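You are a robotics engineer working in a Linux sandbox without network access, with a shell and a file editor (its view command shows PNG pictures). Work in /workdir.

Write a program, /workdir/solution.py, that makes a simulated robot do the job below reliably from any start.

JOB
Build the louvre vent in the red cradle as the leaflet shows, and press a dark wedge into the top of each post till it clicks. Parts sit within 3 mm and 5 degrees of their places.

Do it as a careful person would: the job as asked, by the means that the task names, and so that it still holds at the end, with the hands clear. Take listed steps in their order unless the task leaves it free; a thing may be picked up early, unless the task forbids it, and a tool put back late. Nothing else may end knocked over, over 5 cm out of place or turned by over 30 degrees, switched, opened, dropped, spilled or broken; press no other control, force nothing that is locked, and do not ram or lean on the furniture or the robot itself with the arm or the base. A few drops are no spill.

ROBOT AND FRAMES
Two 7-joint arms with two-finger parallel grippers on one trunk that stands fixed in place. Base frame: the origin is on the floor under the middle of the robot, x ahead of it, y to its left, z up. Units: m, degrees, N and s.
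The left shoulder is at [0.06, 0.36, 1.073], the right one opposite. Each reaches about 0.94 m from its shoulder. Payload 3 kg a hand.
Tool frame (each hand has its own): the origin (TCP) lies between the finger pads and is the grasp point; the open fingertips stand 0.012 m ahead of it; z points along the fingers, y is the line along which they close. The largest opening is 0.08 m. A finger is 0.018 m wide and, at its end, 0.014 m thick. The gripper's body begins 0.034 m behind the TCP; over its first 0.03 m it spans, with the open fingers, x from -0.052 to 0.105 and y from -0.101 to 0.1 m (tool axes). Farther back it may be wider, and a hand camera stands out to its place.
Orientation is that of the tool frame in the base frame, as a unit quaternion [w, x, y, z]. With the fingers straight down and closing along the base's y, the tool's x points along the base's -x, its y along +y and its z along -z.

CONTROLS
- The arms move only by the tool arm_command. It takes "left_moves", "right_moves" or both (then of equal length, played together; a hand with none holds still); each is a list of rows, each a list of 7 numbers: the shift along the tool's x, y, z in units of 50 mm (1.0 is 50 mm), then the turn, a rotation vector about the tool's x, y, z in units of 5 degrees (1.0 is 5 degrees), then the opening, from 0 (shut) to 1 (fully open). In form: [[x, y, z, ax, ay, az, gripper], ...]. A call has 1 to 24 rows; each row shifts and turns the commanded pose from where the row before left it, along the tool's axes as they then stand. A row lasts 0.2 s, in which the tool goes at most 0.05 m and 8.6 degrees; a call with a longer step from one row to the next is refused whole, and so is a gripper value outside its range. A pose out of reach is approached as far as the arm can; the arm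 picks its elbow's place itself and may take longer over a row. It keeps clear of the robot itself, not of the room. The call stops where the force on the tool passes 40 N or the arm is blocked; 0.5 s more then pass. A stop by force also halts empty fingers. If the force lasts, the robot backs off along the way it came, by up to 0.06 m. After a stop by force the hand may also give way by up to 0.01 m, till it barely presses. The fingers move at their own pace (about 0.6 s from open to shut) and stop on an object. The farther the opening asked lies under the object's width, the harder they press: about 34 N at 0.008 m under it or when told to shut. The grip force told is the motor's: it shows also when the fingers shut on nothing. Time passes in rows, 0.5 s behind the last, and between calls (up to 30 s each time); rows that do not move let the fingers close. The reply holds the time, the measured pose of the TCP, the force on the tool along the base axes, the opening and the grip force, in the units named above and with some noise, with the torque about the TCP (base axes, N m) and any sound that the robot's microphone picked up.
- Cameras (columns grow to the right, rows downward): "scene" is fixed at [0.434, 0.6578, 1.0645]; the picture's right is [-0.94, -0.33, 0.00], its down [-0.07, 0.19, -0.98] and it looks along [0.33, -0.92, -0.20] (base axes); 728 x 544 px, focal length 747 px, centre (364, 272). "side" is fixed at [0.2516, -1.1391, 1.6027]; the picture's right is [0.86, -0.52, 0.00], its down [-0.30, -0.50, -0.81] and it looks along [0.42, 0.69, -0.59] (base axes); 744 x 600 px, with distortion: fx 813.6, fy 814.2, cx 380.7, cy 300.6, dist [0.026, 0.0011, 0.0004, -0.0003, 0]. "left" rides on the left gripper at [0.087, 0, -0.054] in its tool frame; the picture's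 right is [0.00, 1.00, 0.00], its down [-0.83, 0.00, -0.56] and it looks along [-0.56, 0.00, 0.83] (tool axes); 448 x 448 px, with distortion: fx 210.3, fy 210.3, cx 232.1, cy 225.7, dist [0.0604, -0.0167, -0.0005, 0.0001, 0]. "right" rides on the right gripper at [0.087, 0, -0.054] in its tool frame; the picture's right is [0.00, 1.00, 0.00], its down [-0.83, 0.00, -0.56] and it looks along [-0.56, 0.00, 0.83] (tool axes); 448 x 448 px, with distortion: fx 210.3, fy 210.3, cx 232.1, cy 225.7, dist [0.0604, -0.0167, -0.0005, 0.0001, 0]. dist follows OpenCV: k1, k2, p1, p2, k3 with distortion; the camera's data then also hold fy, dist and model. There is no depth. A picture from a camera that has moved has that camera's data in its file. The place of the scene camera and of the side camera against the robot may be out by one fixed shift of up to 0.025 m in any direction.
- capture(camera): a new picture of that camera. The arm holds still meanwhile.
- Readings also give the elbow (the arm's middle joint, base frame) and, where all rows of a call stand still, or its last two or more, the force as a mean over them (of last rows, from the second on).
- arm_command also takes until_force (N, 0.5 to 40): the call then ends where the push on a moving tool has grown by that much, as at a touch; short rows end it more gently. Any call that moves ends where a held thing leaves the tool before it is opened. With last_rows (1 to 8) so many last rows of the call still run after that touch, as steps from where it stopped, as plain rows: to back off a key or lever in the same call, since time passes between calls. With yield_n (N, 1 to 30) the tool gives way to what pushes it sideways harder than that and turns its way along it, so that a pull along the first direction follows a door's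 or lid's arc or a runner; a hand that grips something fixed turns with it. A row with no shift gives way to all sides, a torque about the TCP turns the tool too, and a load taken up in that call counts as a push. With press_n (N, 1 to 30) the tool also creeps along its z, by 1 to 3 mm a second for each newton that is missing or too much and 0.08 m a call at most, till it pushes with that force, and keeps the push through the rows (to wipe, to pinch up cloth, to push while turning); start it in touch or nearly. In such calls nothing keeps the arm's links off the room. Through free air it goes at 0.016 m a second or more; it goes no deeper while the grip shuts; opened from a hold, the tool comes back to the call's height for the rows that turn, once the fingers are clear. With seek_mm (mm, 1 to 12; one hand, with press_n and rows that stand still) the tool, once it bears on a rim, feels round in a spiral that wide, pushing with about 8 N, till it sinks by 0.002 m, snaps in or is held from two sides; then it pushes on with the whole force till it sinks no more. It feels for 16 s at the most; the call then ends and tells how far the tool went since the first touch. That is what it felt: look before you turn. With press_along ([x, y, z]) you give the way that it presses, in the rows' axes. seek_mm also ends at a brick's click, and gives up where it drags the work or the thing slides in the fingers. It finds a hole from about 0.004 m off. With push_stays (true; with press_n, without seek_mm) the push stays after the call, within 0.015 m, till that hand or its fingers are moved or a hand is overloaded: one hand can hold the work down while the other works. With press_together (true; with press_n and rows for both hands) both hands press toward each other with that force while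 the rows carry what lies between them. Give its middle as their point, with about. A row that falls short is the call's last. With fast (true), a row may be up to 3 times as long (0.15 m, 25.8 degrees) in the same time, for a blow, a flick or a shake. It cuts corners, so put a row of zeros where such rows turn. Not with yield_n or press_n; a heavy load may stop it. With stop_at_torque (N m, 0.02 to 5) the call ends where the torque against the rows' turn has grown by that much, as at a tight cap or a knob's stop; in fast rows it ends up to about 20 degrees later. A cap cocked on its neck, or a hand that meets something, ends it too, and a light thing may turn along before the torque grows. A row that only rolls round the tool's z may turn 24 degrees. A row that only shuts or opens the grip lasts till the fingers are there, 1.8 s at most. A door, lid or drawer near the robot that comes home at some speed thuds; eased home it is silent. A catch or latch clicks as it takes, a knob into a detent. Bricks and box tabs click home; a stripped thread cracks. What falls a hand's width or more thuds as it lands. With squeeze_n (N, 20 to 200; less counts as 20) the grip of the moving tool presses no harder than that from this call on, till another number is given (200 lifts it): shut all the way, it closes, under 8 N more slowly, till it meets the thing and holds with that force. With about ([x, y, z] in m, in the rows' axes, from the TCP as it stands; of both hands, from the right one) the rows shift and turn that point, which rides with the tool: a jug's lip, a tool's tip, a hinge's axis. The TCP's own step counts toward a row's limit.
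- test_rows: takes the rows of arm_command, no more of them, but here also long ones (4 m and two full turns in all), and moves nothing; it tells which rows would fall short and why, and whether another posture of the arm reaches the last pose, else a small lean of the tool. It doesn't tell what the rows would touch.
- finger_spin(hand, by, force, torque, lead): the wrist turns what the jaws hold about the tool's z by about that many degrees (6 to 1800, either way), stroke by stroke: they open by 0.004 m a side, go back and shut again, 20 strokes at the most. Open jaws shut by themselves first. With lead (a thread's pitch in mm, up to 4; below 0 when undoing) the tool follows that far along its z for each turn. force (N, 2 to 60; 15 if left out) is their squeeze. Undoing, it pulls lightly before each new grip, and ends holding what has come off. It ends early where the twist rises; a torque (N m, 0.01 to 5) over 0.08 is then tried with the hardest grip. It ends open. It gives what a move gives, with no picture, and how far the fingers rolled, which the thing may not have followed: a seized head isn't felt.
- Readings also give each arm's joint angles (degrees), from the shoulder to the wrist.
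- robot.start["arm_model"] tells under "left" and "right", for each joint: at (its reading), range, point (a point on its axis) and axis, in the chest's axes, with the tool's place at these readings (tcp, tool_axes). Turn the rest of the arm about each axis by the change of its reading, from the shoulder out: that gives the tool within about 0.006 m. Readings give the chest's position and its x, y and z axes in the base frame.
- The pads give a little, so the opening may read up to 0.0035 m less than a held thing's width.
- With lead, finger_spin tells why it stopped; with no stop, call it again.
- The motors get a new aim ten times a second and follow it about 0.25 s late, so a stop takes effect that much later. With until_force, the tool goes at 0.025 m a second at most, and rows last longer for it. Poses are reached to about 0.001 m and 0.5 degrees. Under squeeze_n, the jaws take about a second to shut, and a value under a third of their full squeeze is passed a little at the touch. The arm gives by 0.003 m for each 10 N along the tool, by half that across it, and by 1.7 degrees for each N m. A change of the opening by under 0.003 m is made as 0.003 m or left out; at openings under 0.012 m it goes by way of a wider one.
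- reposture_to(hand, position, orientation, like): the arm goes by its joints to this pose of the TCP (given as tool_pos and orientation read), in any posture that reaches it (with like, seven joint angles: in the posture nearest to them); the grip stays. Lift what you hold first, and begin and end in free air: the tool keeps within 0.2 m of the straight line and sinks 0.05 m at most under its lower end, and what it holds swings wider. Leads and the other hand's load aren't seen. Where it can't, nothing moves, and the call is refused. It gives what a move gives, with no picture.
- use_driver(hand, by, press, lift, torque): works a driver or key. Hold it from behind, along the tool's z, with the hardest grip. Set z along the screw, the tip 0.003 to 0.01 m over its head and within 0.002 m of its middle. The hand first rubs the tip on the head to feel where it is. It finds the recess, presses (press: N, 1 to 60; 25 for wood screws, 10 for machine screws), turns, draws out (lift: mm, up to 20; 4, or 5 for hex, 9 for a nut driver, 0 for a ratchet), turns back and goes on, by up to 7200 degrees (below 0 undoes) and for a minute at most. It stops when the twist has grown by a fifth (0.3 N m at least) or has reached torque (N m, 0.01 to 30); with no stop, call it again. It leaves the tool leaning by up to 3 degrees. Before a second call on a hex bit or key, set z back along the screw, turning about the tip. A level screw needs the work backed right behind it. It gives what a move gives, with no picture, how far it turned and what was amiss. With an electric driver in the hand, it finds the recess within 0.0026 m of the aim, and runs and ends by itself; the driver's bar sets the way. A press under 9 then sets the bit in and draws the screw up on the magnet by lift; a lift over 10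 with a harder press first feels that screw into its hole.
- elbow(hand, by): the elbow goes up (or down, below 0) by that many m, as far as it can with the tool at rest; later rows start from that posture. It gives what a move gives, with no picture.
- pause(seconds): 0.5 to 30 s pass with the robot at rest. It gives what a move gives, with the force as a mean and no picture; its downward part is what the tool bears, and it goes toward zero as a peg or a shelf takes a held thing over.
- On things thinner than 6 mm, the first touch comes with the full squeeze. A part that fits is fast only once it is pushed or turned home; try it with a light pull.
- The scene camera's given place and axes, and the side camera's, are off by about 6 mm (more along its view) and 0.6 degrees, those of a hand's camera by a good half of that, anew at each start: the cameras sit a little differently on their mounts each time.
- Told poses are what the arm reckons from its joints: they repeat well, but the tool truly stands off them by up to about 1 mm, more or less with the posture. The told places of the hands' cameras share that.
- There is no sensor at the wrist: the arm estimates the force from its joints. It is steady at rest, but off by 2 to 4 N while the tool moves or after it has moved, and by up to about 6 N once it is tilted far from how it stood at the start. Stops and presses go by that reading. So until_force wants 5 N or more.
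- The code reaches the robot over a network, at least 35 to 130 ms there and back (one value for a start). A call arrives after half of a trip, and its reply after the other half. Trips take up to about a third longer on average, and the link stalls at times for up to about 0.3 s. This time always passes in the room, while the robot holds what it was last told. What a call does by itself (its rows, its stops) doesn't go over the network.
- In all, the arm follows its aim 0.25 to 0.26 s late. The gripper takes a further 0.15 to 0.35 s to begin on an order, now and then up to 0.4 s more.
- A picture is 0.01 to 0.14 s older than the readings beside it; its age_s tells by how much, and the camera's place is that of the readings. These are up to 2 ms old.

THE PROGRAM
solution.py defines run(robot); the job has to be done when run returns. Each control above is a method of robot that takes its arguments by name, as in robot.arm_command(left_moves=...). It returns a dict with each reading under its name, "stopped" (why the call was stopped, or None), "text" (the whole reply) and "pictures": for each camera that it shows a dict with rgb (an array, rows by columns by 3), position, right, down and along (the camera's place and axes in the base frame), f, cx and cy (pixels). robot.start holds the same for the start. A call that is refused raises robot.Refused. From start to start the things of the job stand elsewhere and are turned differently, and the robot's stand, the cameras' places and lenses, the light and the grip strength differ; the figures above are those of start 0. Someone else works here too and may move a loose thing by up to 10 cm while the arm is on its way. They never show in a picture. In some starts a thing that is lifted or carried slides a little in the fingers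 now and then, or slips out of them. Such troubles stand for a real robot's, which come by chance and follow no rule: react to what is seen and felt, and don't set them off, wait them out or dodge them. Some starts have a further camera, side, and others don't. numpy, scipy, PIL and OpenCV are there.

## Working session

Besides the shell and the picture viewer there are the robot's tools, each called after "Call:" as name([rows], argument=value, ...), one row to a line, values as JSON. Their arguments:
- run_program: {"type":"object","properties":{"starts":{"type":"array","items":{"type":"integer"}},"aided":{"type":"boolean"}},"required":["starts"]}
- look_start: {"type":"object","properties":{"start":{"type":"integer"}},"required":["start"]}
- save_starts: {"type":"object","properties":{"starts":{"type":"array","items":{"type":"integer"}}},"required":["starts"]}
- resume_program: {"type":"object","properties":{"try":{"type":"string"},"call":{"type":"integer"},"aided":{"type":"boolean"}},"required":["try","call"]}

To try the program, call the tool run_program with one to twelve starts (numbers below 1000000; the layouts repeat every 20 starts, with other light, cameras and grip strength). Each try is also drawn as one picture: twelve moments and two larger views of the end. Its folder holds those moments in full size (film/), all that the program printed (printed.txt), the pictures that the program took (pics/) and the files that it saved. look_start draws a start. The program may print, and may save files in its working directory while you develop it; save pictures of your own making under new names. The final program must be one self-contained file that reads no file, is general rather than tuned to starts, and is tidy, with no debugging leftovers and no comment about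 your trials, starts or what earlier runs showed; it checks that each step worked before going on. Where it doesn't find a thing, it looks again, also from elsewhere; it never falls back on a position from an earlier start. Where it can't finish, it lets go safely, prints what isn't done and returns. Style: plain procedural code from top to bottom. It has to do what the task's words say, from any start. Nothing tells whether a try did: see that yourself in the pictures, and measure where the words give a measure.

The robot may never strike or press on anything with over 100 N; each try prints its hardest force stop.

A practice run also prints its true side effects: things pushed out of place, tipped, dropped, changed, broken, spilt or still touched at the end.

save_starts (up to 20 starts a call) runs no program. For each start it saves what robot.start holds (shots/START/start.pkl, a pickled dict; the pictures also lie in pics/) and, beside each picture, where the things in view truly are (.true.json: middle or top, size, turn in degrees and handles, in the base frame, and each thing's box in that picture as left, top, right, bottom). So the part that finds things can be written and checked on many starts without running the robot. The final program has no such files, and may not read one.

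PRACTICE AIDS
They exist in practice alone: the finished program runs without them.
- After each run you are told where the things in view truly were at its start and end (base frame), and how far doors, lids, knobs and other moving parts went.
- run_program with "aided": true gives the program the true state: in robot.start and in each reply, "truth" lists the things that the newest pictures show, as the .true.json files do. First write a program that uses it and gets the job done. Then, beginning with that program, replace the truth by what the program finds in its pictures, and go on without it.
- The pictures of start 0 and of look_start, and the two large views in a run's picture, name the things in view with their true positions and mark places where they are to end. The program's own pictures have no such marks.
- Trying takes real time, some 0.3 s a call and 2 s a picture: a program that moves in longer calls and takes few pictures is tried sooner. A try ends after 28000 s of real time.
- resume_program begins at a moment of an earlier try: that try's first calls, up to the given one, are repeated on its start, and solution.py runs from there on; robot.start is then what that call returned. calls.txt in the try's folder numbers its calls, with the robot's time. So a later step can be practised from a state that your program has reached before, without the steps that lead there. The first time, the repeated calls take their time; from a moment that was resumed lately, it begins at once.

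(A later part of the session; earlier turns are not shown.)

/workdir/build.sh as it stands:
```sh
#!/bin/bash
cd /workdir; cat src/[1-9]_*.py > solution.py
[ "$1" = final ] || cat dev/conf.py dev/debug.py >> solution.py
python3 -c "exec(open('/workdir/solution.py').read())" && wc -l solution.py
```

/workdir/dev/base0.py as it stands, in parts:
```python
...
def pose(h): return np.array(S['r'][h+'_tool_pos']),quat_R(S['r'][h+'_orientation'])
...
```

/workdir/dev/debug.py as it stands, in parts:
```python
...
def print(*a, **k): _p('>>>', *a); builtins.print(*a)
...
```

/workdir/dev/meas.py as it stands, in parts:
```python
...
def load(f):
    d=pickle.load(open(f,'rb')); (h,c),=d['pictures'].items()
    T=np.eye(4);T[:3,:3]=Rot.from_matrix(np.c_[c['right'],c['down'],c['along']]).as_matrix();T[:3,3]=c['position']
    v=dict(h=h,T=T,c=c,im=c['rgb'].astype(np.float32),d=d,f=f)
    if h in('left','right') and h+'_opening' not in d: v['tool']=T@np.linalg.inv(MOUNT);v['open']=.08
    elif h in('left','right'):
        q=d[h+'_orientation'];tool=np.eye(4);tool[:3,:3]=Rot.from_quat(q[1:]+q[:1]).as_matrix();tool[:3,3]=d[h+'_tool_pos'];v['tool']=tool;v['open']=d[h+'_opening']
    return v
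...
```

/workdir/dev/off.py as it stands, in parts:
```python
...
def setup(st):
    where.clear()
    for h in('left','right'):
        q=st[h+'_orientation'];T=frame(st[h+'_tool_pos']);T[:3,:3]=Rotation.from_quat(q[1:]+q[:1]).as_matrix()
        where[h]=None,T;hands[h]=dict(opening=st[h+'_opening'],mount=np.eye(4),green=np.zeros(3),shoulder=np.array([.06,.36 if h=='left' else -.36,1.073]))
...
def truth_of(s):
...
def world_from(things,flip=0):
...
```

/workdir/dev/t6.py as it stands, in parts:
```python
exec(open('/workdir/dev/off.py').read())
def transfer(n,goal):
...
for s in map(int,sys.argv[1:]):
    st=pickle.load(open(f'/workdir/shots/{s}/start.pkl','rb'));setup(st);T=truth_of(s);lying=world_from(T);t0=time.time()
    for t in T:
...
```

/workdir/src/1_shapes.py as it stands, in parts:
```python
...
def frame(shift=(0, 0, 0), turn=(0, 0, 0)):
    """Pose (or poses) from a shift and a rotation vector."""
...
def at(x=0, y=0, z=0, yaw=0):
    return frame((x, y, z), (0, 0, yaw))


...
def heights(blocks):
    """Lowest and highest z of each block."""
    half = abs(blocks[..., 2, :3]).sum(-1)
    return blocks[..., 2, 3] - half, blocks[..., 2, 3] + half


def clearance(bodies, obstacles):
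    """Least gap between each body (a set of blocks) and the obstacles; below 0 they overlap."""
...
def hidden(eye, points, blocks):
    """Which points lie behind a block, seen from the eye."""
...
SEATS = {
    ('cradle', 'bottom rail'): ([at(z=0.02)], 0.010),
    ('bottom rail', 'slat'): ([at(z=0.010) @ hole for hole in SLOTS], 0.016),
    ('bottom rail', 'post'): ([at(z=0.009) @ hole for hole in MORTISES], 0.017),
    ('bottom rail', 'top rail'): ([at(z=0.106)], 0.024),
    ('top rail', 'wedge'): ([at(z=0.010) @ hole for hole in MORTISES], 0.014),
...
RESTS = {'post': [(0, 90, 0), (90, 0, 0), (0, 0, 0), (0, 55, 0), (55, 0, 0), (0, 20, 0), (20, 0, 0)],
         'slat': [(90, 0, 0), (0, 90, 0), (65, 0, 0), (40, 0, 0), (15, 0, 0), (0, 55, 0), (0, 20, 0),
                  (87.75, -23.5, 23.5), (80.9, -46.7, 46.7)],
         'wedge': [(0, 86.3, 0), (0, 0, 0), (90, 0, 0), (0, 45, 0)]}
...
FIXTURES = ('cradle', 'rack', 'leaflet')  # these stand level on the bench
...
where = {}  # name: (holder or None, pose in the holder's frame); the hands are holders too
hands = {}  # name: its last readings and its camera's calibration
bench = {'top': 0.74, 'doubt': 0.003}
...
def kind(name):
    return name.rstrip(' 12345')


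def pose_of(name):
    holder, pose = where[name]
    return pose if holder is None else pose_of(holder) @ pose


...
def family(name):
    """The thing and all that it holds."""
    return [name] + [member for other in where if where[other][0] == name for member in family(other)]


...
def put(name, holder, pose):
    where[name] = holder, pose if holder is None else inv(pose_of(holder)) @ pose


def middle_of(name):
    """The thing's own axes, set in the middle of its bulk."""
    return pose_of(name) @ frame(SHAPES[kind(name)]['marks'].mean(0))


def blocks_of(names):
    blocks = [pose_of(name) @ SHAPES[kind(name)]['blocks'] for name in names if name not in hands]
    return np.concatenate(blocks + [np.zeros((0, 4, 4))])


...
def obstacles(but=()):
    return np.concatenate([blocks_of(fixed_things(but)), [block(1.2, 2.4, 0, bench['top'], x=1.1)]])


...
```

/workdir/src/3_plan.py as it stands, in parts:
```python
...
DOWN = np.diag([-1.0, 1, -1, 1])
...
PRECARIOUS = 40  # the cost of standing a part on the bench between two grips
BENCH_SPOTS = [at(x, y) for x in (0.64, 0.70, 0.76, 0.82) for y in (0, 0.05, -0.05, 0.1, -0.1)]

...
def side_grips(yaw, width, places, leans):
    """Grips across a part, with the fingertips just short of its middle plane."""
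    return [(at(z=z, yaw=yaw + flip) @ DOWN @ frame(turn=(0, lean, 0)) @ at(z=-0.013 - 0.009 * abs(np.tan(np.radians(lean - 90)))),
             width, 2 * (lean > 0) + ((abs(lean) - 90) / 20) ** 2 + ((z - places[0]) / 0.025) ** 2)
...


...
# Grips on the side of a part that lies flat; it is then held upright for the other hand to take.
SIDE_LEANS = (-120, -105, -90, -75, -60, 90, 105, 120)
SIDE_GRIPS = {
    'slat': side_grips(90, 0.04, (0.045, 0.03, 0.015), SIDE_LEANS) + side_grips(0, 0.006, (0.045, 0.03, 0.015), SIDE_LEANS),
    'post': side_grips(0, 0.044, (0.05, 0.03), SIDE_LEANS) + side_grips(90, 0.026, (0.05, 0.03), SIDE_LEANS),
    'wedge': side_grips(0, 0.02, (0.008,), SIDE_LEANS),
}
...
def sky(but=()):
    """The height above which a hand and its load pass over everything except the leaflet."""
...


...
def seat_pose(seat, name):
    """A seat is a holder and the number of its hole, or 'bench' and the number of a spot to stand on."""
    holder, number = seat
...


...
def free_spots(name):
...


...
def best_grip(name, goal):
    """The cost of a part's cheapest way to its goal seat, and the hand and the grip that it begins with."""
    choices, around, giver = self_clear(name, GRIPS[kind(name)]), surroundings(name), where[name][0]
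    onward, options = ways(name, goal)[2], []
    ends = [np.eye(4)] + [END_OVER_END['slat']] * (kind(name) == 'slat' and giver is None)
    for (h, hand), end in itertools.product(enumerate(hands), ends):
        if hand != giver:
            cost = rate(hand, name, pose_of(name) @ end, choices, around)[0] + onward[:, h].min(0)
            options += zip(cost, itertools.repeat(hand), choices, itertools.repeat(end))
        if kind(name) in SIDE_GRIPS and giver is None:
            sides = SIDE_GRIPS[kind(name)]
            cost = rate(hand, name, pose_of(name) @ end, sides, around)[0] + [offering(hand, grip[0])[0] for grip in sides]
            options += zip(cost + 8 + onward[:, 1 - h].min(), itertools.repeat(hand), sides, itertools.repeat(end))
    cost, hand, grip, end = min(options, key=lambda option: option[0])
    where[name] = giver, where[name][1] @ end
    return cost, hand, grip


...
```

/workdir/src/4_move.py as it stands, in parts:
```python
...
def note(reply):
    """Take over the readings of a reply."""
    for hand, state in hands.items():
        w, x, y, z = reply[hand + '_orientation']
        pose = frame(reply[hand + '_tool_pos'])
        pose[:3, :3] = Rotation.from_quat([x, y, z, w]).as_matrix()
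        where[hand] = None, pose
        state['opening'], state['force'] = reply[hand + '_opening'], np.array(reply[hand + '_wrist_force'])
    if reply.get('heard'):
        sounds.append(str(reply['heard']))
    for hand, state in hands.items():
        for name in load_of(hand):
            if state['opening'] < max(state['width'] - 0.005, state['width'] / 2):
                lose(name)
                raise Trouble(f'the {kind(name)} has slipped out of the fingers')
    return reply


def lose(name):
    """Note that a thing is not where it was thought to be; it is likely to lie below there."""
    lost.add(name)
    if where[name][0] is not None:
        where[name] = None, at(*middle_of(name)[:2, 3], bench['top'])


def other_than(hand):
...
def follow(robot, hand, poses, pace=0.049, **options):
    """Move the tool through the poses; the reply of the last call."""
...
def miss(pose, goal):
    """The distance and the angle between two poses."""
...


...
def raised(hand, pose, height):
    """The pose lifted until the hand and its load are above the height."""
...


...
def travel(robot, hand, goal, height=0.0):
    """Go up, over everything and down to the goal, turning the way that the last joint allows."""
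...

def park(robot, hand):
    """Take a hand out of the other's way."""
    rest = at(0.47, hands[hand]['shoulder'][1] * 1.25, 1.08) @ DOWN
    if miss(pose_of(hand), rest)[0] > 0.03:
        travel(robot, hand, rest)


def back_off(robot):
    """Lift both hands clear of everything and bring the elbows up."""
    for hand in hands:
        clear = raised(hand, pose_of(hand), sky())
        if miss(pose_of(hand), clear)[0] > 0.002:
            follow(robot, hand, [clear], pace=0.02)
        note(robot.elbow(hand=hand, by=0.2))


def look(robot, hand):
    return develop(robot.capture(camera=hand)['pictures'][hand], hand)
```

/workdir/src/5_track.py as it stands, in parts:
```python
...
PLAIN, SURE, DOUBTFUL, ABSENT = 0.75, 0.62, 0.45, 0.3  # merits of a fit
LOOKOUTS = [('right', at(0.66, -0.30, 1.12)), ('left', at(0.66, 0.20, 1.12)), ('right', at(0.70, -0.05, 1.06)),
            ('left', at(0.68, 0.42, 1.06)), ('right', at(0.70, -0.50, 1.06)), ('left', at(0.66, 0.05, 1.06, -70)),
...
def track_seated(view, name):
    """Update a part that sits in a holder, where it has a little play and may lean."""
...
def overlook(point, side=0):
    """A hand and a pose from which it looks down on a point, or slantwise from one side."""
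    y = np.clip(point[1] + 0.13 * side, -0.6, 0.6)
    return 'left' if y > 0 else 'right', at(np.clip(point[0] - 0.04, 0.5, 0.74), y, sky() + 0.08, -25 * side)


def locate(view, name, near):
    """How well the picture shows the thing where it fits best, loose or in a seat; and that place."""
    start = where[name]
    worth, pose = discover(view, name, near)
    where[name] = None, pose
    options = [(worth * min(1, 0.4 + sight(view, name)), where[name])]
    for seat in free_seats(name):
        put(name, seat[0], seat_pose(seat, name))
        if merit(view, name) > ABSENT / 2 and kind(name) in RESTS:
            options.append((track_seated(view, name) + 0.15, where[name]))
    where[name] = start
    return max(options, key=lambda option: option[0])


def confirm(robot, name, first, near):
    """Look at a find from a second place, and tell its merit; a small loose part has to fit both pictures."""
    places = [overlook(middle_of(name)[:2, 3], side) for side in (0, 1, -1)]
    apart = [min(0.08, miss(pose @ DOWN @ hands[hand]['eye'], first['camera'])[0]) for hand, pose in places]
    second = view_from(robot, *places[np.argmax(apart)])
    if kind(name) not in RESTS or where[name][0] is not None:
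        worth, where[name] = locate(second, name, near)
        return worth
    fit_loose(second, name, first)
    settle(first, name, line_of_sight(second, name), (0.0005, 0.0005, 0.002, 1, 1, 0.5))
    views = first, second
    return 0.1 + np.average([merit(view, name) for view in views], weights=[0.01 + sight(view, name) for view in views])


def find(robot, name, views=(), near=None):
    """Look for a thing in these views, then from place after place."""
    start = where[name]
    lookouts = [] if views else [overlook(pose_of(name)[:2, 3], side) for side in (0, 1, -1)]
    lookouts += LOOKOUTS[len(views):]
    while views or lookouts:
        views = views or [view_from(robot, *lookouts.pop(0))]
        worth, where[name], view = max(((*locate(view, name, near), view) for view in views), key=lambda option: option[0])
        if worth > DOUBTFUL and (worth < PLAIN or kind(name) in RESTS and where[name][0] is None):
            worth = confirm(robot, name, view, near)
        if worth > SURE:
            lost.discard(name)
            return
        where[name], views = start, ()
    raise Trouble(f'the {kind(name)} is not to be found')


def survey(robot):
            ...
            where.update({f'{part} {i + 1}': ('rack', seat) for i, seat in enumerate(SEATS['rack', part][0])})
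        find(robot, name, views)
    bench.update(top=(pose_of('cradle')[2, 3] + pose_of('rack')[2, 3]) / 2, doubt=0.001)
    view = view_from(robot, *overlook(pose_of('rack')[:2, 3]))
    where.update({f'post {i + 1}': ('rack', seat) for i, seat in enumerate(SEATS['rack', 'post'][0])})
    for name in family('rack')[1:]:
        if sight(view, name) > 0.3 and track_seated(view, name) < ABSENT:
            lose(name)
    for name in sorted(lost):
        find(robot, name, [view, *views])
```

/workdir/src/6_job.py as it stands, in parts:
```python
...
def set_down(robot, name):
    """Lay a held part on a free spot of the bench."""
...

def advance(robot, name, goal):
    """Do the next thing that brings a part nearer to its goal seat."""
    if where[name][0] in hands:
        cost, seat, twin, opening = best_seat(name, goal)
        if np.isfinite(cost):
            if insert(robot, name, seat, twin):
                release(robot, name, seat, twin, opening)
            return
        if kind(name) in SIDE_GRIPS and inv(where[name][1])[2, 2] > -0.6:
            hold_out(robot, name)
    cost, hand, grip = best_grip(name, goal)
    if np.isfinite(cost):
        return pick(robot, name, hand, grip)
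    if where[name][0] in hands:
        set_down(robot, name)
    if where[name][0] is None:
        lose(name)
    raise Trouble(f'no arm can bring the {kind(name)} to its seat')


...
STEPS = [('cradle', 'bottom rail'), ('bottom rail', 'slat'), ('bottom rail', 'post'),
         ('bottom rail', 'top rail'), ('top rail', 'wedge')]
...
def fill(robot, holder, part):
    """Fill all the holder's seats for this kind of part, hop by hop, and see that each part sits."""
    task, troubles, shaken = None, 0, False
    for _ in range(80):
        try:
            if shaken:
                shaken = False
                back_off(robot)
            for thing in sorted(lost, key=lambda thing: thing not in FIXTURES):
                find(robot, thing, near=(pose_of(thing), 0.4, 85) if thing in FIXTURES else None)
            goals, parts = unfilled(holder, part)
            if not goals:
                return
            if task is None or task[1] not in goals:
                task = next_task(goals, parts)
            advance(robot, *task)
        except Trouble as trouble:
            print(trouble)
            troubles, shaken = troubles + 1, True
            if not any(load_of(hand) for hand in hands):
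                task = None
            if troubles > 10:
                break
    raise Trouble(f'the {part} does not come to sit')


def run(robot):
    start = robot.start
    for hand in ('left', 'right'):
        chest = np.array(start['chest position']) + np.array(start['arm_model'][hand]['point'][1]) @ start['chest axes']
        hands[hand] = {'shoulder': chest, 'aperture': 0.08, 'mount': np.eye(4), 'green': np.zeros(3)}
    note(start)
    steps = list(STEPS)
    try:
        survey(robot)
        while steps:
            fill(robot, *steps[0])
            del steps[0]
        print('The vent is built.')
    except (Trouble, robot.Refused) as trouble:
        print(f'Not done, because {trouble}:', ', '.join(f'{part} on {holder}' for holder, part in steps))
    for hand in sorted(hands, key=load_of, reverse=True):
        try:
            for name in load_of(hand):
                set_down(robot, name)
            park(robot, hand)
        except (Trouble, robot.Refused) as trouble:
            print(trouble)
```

```bash
cd /workdir && cat > dev/mc.py <<'E'
# mc.py part n layouts... : how often a dropped part can be taken again
exec(open('/workdir/dev/off.py').read())
import collections
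part=sys.argv[1];N=int(sys.argv[2]);rng=np.random.default_rng(1);tally=collections.defaultdict(list);bad=[]
def stage(s,part):
    st=pickle.load(open(f'/workdir/shots/{s}/start.pkl','rb'));setup(st);lying=world_from(truth_of(s))
    if 'leaflet' not in where: where['leaflet']=None,at(1.0,-.15,.74,-90)@at(y=-.0965)
    for i in (1,2):
        if f'post {i}' not in where: where[f'post {i}']='rack',SEATS['rack','post'][0][i-1]
    for holder,k in STEPS:
        parts=[n for n in where if kind(n)==k];order=rng.permutation(len(parts))
        for j,i in enumerate(order):
            if k==part and j==len(parts)-1: return parts[i],(holder,j)
            put(parts[i],holder,seat_pose((holder,j),parts[i]))
def sample(name):
    c=middle_of(name)[:2,3];around=obstacles([name]);top=pose_of('rack')[2,3]+.0287
    while True:
        mode=rng.choice(['flat','edge','lean'],p=[.55,.3,.15] if part=='slat' else [.6,.25,.15] if part=='post' else [.9,.1,0])
        r=abs(rng.normal(.05,.04));a=rng.uniform(0,6.283);p=c+r*np.array([np.cos(a),np.sin(a)])
        flat,edge={'slat':((90,0,0),(0,90,0)),'post':((0,90,0),(90,0,0)),'wedge':((0,86.3,0),(90,0,0))}[part]
        R=frame(turn=edge if mode=='edge' else np.array(flat)*(rng.uniform(.6,.85) if mode=='lean' else 1))
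        where[name]=None,at(yaw=rng.uniform(0,360))@R;where[name]=None,at(*(p-middle_of(name)[:2,3]))@pose_of(name)
        low=heights(blocks_of([name]))[0].min();on=hidden(np.array([.8,0,50]),np.array([[*p,top-.004]]),blocks_of(['rack']))[0]
        if on and mode=='lean': continue
        where[name]=None,at(z=(top if on else .74)-low+.0002)@pose_of(name)
        if clearance(blocks_of([name])[None],around)[0]<0: continue
        if mode=='lean' and clearance(blocks_of([name])[None],around[:-1])[0]>.004: continue
        return mode+(' rack' if on else ' bench')
if __name__=='__main__':
  for s in map(int,sys.argv[3:]):
    for _ in range(N):
        name,goal=stage(s,part);m=sample(name);c,h,g=best_grip(name,goal);tally[m].append(np.isfinite(c))
        if not np.isfinite(c):
            q=(inv(pose_of('rack'))@middle_of(name))[:2,3];bad.append((s,m,dict(where),name,goal));print(s,m,np.round(middle_of(name)[:2,3],2),'in rack',np.round(q,2),'dir',round(np.degrees(np.arctan2(pose_of(name)[1,2],pose_of(name)[0,2]))%180))
  print({k:'%d/%d'%(sum(v),len(v)) for k,v in tally.items()});pickle.dump(bad,open(f'/tmp/bad_{part}_{sys.argv[3]}.pkl','wb'))
E
(python3 dev/mc.py slat 5 0 1 2 3 4 5 6 7 8 9 > /tmp/m1.txt & python3 dev/mc.py slat 5 10 11 12 13 14 15 16 17 18 19 > /tmp/m2.txt; wait; cat /tmp/m1.txt /tmp/m2.txt); (python3 dev/mc.py post 3 $(seq 0 19) > /tmp/m1.txt & python3 dev/mc.py wedge 3 $(seq 0 19) > /tmp/m2.txt; wait; cat /tmp/m1.txt /tmp/m2.txt)
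```

```text
1 flat rack [0.75 0.06] in rack [0.02 0.03] dir 31
2 edge rack [0.72 0.19] in rack [-0.02 -0.02] dir 132
3 flat rack [0.83 0.16] in rack [-0.03  0.06] dir 86
3 edge rack [0.78 0.12] in rack [0.   0.01] dir 94
3 flat rack [0.82 0.13] in rack [-0.01  0.05] dir 112
3 edge rack [0.8  0.09] in rack [0.03 0.03] dir 37
3 flat rack [0.81 0.04] in rack [0.09 0.04] dir 104
5 flat bench [0.9 0.2] in rack [-0.04  0.11] dir 61
5 flat rack [0.82 0.16] in rack [0.01 0.03] dir 117
8 edge rack [0.82 0.09] in rack [0.08 0.05] dir 75
8 flat rack [0.83 0.08] in rack [0.09 0.06] dir 50
{'flat rack': '26/32', 'edge rack': '8/12', 'edge bench': '4/4', 'flat bench': '1/2'}
15 edge rack [0.81 0.24] in rack [-0.02  0.05] dir 144
18 flat rack [0.81 0.01] in rack [0.12 0.04] dir 120
18 edge bench [0.93 0.2 ] in rack [-0.07  0.16] dir 133
18 edge rack [0.78 0.08] in rack [0.04 0.01] dir 170
18 flat rack [0.8  0.08] in rack [0.04 0.03] dir 59
18 edge rack [0.82 0.18] in rack [-0.06  0.05] dir 118
19 flat bench [0.85 0.11] in rack [0.   0.13] dir 59
{'flat rack': '21/23', 'edge bench': '3/4', 'edge rack': '17/20', 'lean bench': '1/1', 'flat bench': '1/2'}
1 flat bench [0.71 0.23] in rack [-0.15 -0.02] dir 179
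9 flat bench [0.75 0.37] in rack [-0.15  0.02] dir 168
18 flat rack [0.79 0.02] in rack [0.11 0.02] dir 30
{'edge rack': '15/15', 'edge bench': '3/3', 'flat bench': '9/11', 'flat rack': '29/30', 'lean bench': '1/1'}
4 edge rack [0.67 0.27] in rack [-0.09 -0.05] dir 116
5 flat bench [0.71 0.23] in rack [-0.04 -0.09] dir 59
7 edge rack [0.75 0.17] in rack [-0.02  0.04] dir 3
16 edge rack [0.75 0.09] in rack [-0.02  0.03] dir 161
17 flat bench [0.82 0.21] in rack [-0.01  0.09] dir 61
19 edge rack [0.71 0.19] in rack [-0.07 -0.01] dir 169
{'flat rack': '47/47', 'flat bench': '7/9', 'edge rack': '0/4'}
```

```bash
cd /workdir && cat > /tmp/q.py <<'E'
import sys;sys.argv=['x','slat','1'];__name__='m'
exec(open('/workdir/dev/mc.py').read())
stage(0,'slat')
base=SIDE_GRIPS['slat']
def more(leans,places): return side_grips(90,.04,places,leans)+side_grips(0,.006,places,leans)
L2=(-135,-120,-105,-90,-75,-60,-45,45,60,75,90,105,120,135)
def skew(G,angles,ax): return [(g[0]@frame(turn=np.eye(3)[ax]*a),g[1]+(.012 if ax==2 else 0),g[2]) for g in G if g[1]<.01 for a in angles]
for f in('/tmp/bad_slat_0.pkl','/tmp/bad_slat_10.pkl'):
  for s,m,w,name,goal in pickle.load(open(f,'rb')):
    out=[]
    for lab,G,rm in(('leans',more(L2,(.06,.045,.03,.015,.005)),[]),('yaw',skew(base,(-30,30),2)+base[:1],[]),('p1',base,['post 1']),('p2',base,['post 2']),('p12',base,['post 1','post 2']),('p12+l',more(L2,(.06,.045,.03,.015,.005)),['post 1','post 2']),('all',more(L2,(.06,.045,.03,.015,.005)),['post 1','post 2','wedge 1','wedge 2'])):
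        where.clear();where.update(w);SIDE_GRIPS['slat']=G
        for r in rm: del where[r]
        c,h,g=best_grip(name,goal)
        if np.isfinite(c): out.append(lab+'(%.0f)'%c)
    print(s,m,np.round(middle_of(name)[:2,3],2),*out,flush=True)
E
python3 /tmp/q.py
```

```text
1 flat rack [0.75 0.06] leans(16) p1(10) p2(11) p12(10) p12+l(10) all(10)
2 edge rack [0.72 0.19] yaw(13) p1(11) p2(12) p12(10) p12+l(9) all(9)
3 flat rack [0.83 0.16]
3 edge rack [0.78 0.12]
3 flat rack [0.82 0.13]
3 edge rack [0.8  0.09]
3 flat rack [0.81 0.04]
5 flat bench [0.9 0.2]
5 flat rack [0.82 0.16] p1(11) p2(15) p12(10) p12+l(10) all(10)
8 edge rack [0.82 0.09] p12+l(26) all(26)
8 flat rack [0.83 0.08] p2(13) p12(13) p12+l(13) all(13)
15 edge rack [0.81 0.24] yaw(9) p1(10) p12(9) p12+l(9) all(9)
18 flat rack [0.81 0.01]
18 edge bench [0.93 0.2 ]
18 edge rack [0.78 0.08]
18 flat rack [0.8  0.08]
18 edge rack [0.82 0.18]
19 flat bench [0.85 0.11]
```

```bash
cd /workdir && python3 - <<'E'
p='dev/mc.py';s=open(p).read()
s=s.replace("""        for j,i in enumerate(order):
            if k==part and j==len(parts)-1: return parts[i],(holder,j)
""","""        seats=sorted(range(len(parts)),key=lambda j:-min(norm(seat_pose((holder,j),k)[:2,3]-hands[h]['shoulder'][:2]) for h in hands))
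        for j,i in zip(seats,order):
            if k==part and j==seats[-1]: return parts[i],(holder,j)
""")
open(p,'w').write(s)
p='src/3_plan.py';s=open(p).read()
s=s.replace("SIDE_LEANS = (-120, -105, -90, -75, -60, 90, 105, 120)","SIDE_LEANS = (-120, -105, -90, -75, -60, -45, 75, 90, 105, 120, 135)")
s=s.replace("(0.045, 0.03, 0.015)","(0.045, 0.06, 0.025, 0.008)")
s=s.replace("""    'wedge': side_grips(0, 0.02, (0.008,), SIDE_LEANS),""","""    'wedge': side_grips(0, 0.02, (0.008,), SIDE_LEANS) + side_grips(90, 0.0045, (0.008,), SIDE_LEANS),""")
s=s.replace("options += zip(cost + 8 + onward[:, 1 - h].min(),","options += zip(cost + 8 + min(onward[:, 1 - h].min(), PRECARIOUS + onward.min()),")
open(p,'w').write(s)
E
(python3 dev/mc.py slat 8 0 1 2 3 4 5 6 7 8 9 > /tmp/m1.txt & python3 dev/mc.py slat 8 10 11 12 13 14 15 16 17 18 19 > /tmp/m2.txt; wait; tail -qn1 /tmp/m1.txt /tmp/m2.txt); sed -i "s/('leans',more(L2,(.06,.045,.03,.015,.005)),\[\]),//; s/('p12+l',more(L2,(.06,.045,.03,.015,.005)),\['post 1','post 2'\]),//" /tmp/q.py; python3 /tmp/q.py
```

```text
{'flat rack': '42/48', 'edge rack': '20/22', 'edge bench': '2/2', 'flat bench': '1/6', 'lean bench': '2/2'}
{'flat rack': '39/42', 'edge bench': '5/5', 'edge rack': '24/26', 'flat bench': '2/6', 'lean bench': '1/1'}
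1 edge rack [0.75 0.05] yaw(10) p1(12) p2(11) p12(9) all(9)
1 flat bench [ 0.85 -0.03]
3 flat rack [0.81 0.12] p1(10) p2(15) p12(10) all(10)
5 flat rack [0.84 0.08] p2(16) p12(16) all(18)
5 flat rack [0.83 0.1 ] p2(11) p12(11) all(10)
5 flat rack [0.83 0.17] p1(10) p2(13) p12(10) all(10)
5 flat rack [0.82 0.08] p2(10) p12(10) all(10)
6 flat bench [0.87 0.21]
7 flat bench [0.81 0.2 ]
8 edge rack [0.82 0.08] yaw(13) p2(11) p12(11) all(11)
8 flat bench [0.9  0.12]
9 flat bench [0.87 0.22]
9 flat rack [0.77 0.24] p1(10) p2(13) p12(10) all(10)
10 edge rack [0.73 0.17] yaw(10) p1(15) p2(10) p12(9) all(9)
13 flat rack [0.77 0.16] p1(10) p2(11) p12(10) all(10)
15 flat bench [0.79 0.04]
16 flat bench [0.84 0.02]
17 flat bench [0.87 0.21]
18 flat rack [0.81 0.15] p1(10) p12(10) all(10)
18 flat rack [0.83 0.12] p1(11) p2(29) p12(10) all(10)
18 edge rack [0.82 0.09] p2(22) p12(22) all(22)
19 flat bench [0.82 0.1 ]
```

```bash
cd /workdir && python3 - <<'E'
p='src/4_move.py';s=open(p).read()
s=s.replace("""        state['opening'], state['force'] = reply[hand + '_opening'], np.array(reply[hand + '_wrist_force'])
""","""        state['opening'], state['force'] = reply[hand + '_opening'], np.array(reply[hand + '_wrist_force'])
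        state['joints'] = reply[hand + '_joint angles']
""")
old=s[s.index("def park("):s.index("def look(")]
new='''def park(robot, hand):
    """Take a hand out of the other's way, and unwind its shoulder if that has turned far."""
    state = hands[hand]
    rest = at(0.47, state['shoulder'][1] * 1.25, 1.08) @ DOWN
    if miss(pose_of(hand), rest)[0] > 0.03:
        travel(robot, hand, rest)
    if max(abs(state['joints'][0]), abs(state['joints'][2])) > 70:
        unwind(robot, hand, rest)


def unwind(robot, hand, pose):
    """Go to a pose in free air by the joints, in a posture like that at the start."""
    x, y, z, w = Rotation.from_matrix(pose[:3, :3]).as_quat()
    try:
        note(robot.reposture_to(hand=hand, position=pose[:3, 3].tolist(), orientation=[w, x, y, z], like=hands[hand]['home']))
    except robot.Refused:
        note(robot.elbow(hand=hand, by=0.2))


def back_off(robot):
    """Lift both hands clear of everything; an arm whose shoulder has turned over is unwound high above the bench."""
    for hand, state in hands.items():
        overturned = abs(state['joints'][0]) > 100 or state['joints'][1] < -45
        clear = raised(hand, pose_of(hand), sky())
        if miss(pose_of(hand), clear)[0] > 0.002:
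            follow(robot, hand, [clear], pace=0.02)
        if overturned:
            aside = at(0.47, state['shoulder'][1] * 1.25, 1.1) @ DOWN
            follow(robot, hand, [raised(hand, at(*aside[:2, 3] - clear[:2, 3]) @ clear, sky() + 0.06)])
            unwind(robot, hand, aside)
        else:
            note(robot.elbow(hand=hand, by=0.2))


'''
s=s.replace(old,new)
open(p,'w').write(s)

p='src/5_track.py';s=open(p).read()
s=s.replace("""            options.append((track_seated(view, name) + 0.15, where[name]))
""","""            options.append((track_seated(view, name) + SEAT_BONUS[kind(name)], where[name]))
""")
s=s.replace("LOOKOUTS = [","SEAT_BONUS = {'slat': 0.15, 'post': 0.15, 'wedge': 0.28}  # a fit in a seat is less likely to be chance\nLOOKOUTS = [")
s=s.replace("""    if kind(name) not in RESTS or where[name][0] is not None:
        worth""","""    if where[name][0] is not None:
        return track_seated(second, name) + SEAT_BONUS[kind(name)]
    if kind(name) not in RESTS:
        worth""")
s=s.replace("sky() + 0.08, -25 * side)","sky() + 0.06, -25 * side)")
s=s.replace("""    for name in sorted(lost):
        find(robot, name, [view, *views])""","""    for name in sorted(lost):
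        find(robot, name, [view, *views])""")
s=s.replace('''def find(robot, name, views=(), near=None):
    """Look for a thing in these views, then from place after place."""
    start = where[name]
''','''def find(robot, name, views=(), near=None):
    """Look for a thing in these views, then from place after place."""
    start = where[name]
''')
open(p,'w').write(s)

p='src/6_job.py';s=open(p).read()
s=s.replace("""                find(robot, thing, near=(pose_of(thing), 0.4, 85) if thing in FIXTURES else None)""",
"""                find(robot, thing, near=(pose_of(thing), 0.4, 85 if thing in FIXTURES else 180))""")
s=s.replace("""'mount': np.eye(4), 'green': np.zeros(3)}""","""'mount': np.eye(4), 'green': np.zeros(3),
                       'home': list(start[hand + '_joint angles'])}""")
s=s.replace('''def advance(robot, name, goal):''','''def room_for(name, goal):
    """A racked post that keeps the hands from a loose part, and a spot on the bench where it would not."""
    for post in [other for other in family('rack') if kind(other) == 'post']:
        place = where[post]
        for spot in free_spots(post):
            put(post, None, seat_pose(spot, post))
            helps = np.isfinite(best_grip(name, goal)[0])
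            where[post] = place
            if helps:
                return post, spot


def advance(robot, name, goal):''')
s=s.replace('''    if where[name][0] in hands:
        set_down(robot, name)
    if where[name][0] is None:
        lose(name)
''','''    if where[name][0] in hands:
        set_down(robot, name)
    elif detour := goal[0] != 'bench' and room_for(name, goal):
        for _ in range(5):
            if where[detour[0]][0] is not None:
                advance(robot, *detour)
        return
    if where[name][0] is None:
        lose(name)
''')
open(p,'w').write(s)
p='src/3_plan.py';s=open(p).read()
s=s.replace("for x in (0.64, 0.70, 0.76, 0.82) for y","for x in (0.64, 0.57, 0.70, 0.76, 0.82) for y")
open(p,'w').write(s)
E
cat > /tmp/q.py <<'E'
import sys;sys.argv=['x','slat','1'];__name__='m'
exec(open('/workdir/dev/mc.py').read())
stage(0,'slat')
for f in('/tmp/bad_slat_0.pkl','/tmp/bad_slat_10.pkl'):
  for s,m,w,name,goal in pickle.load(open(f,'rb')):
    where.clear();where.update(w);t=time.time();r=room_for(name,goal)
    print(s,m,r,r and '%.0f'%best_grip(*r)[0],'%.0fs'%(time.time()-t),end='; ')
E
python3 /tmp/q.py
```

```text
1 edge rack ('post 1', ('bench', 5)) 1 1s; 1 flat bench None None 6s; 3 flat rack ('post 2', ('bench', 0)) 1 1s; 5 flat rack ('post 2', ('bench', 0)) 1 4s; 5 flat rack ('post 2', ('bench', 0)) 1 4s; 5 flat rack ('post 1', ('bench', 0)) 1 1s; 5 flat rack ('post 2', ('bench', 0)) 1 4s; 6 flat bench None None 6s; 7 flat bench None None 6s; 8 edge rack ('post 2', ('bench', 0)) 1 1s; 8 flat bench None None 6s; 9 flat bench None None 6s; 9 flat rack ('post 1', ('bench', 5)) 1 1s; 10 edge rack ('post 2', ('bench', 0)) 1 1s; 13 flat rack ('post 2', ('bench', 0)) 1 1s; 15 flat bench None None 6s; 16 flat bench None None 6s; 17 flat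 bench None None 6s; 18 flat rack ('post 1', ('bench', 0)) 1 4s; 18 flat rack ('post 2', ('bench', 0)) 1 1s; 18 edge rack ('post 2', ('bench', 0)) 1 1s; 19 flat bench None None 6s; 
```

```bash
cd /workdir && ls runs/013_start33/truth* | head -3; python3 - <<'E'
import pickle,glob
f=sorted(glob.glob('/workdir/runs/013_start33/truth*'))
if f:
    t=pickle.load(open(f[-3],'rb'));print(type(t)); t=t['things'] if isinstance(t,dict) else t
    for x in t:
        if 'wedge' in x['name']: print(x)
E
cat > dev/conf.py <<'E'

DROP = {}; MAXDROPS = 4; DROPROWS = (3, 8); SEED = 0
E
./build.sh
```

```text
runs/013_start33/truth002.pkl
runs/013_start33/truth004.pkl
runs/013_start33/truth007.pkl
<class 'list'>
{'name': 'dark wedge', 'centre': [0.627, -0.192, 0.938], 'size': [0.007, 0.02, 0.032], 'yaw': 22.0, 'tilt': 0, 'foot_top_z': [0.922, 0.954]}
{'name': 'dark wedge', 'centre': [0.837, -0.106, 0.892], 'size': [0.007, 0.02, 0.032], 'yaw': -158.0, 'tilt': 0, 'foot_top_z': [0.876, 0.908]}
1539 solution.py
```

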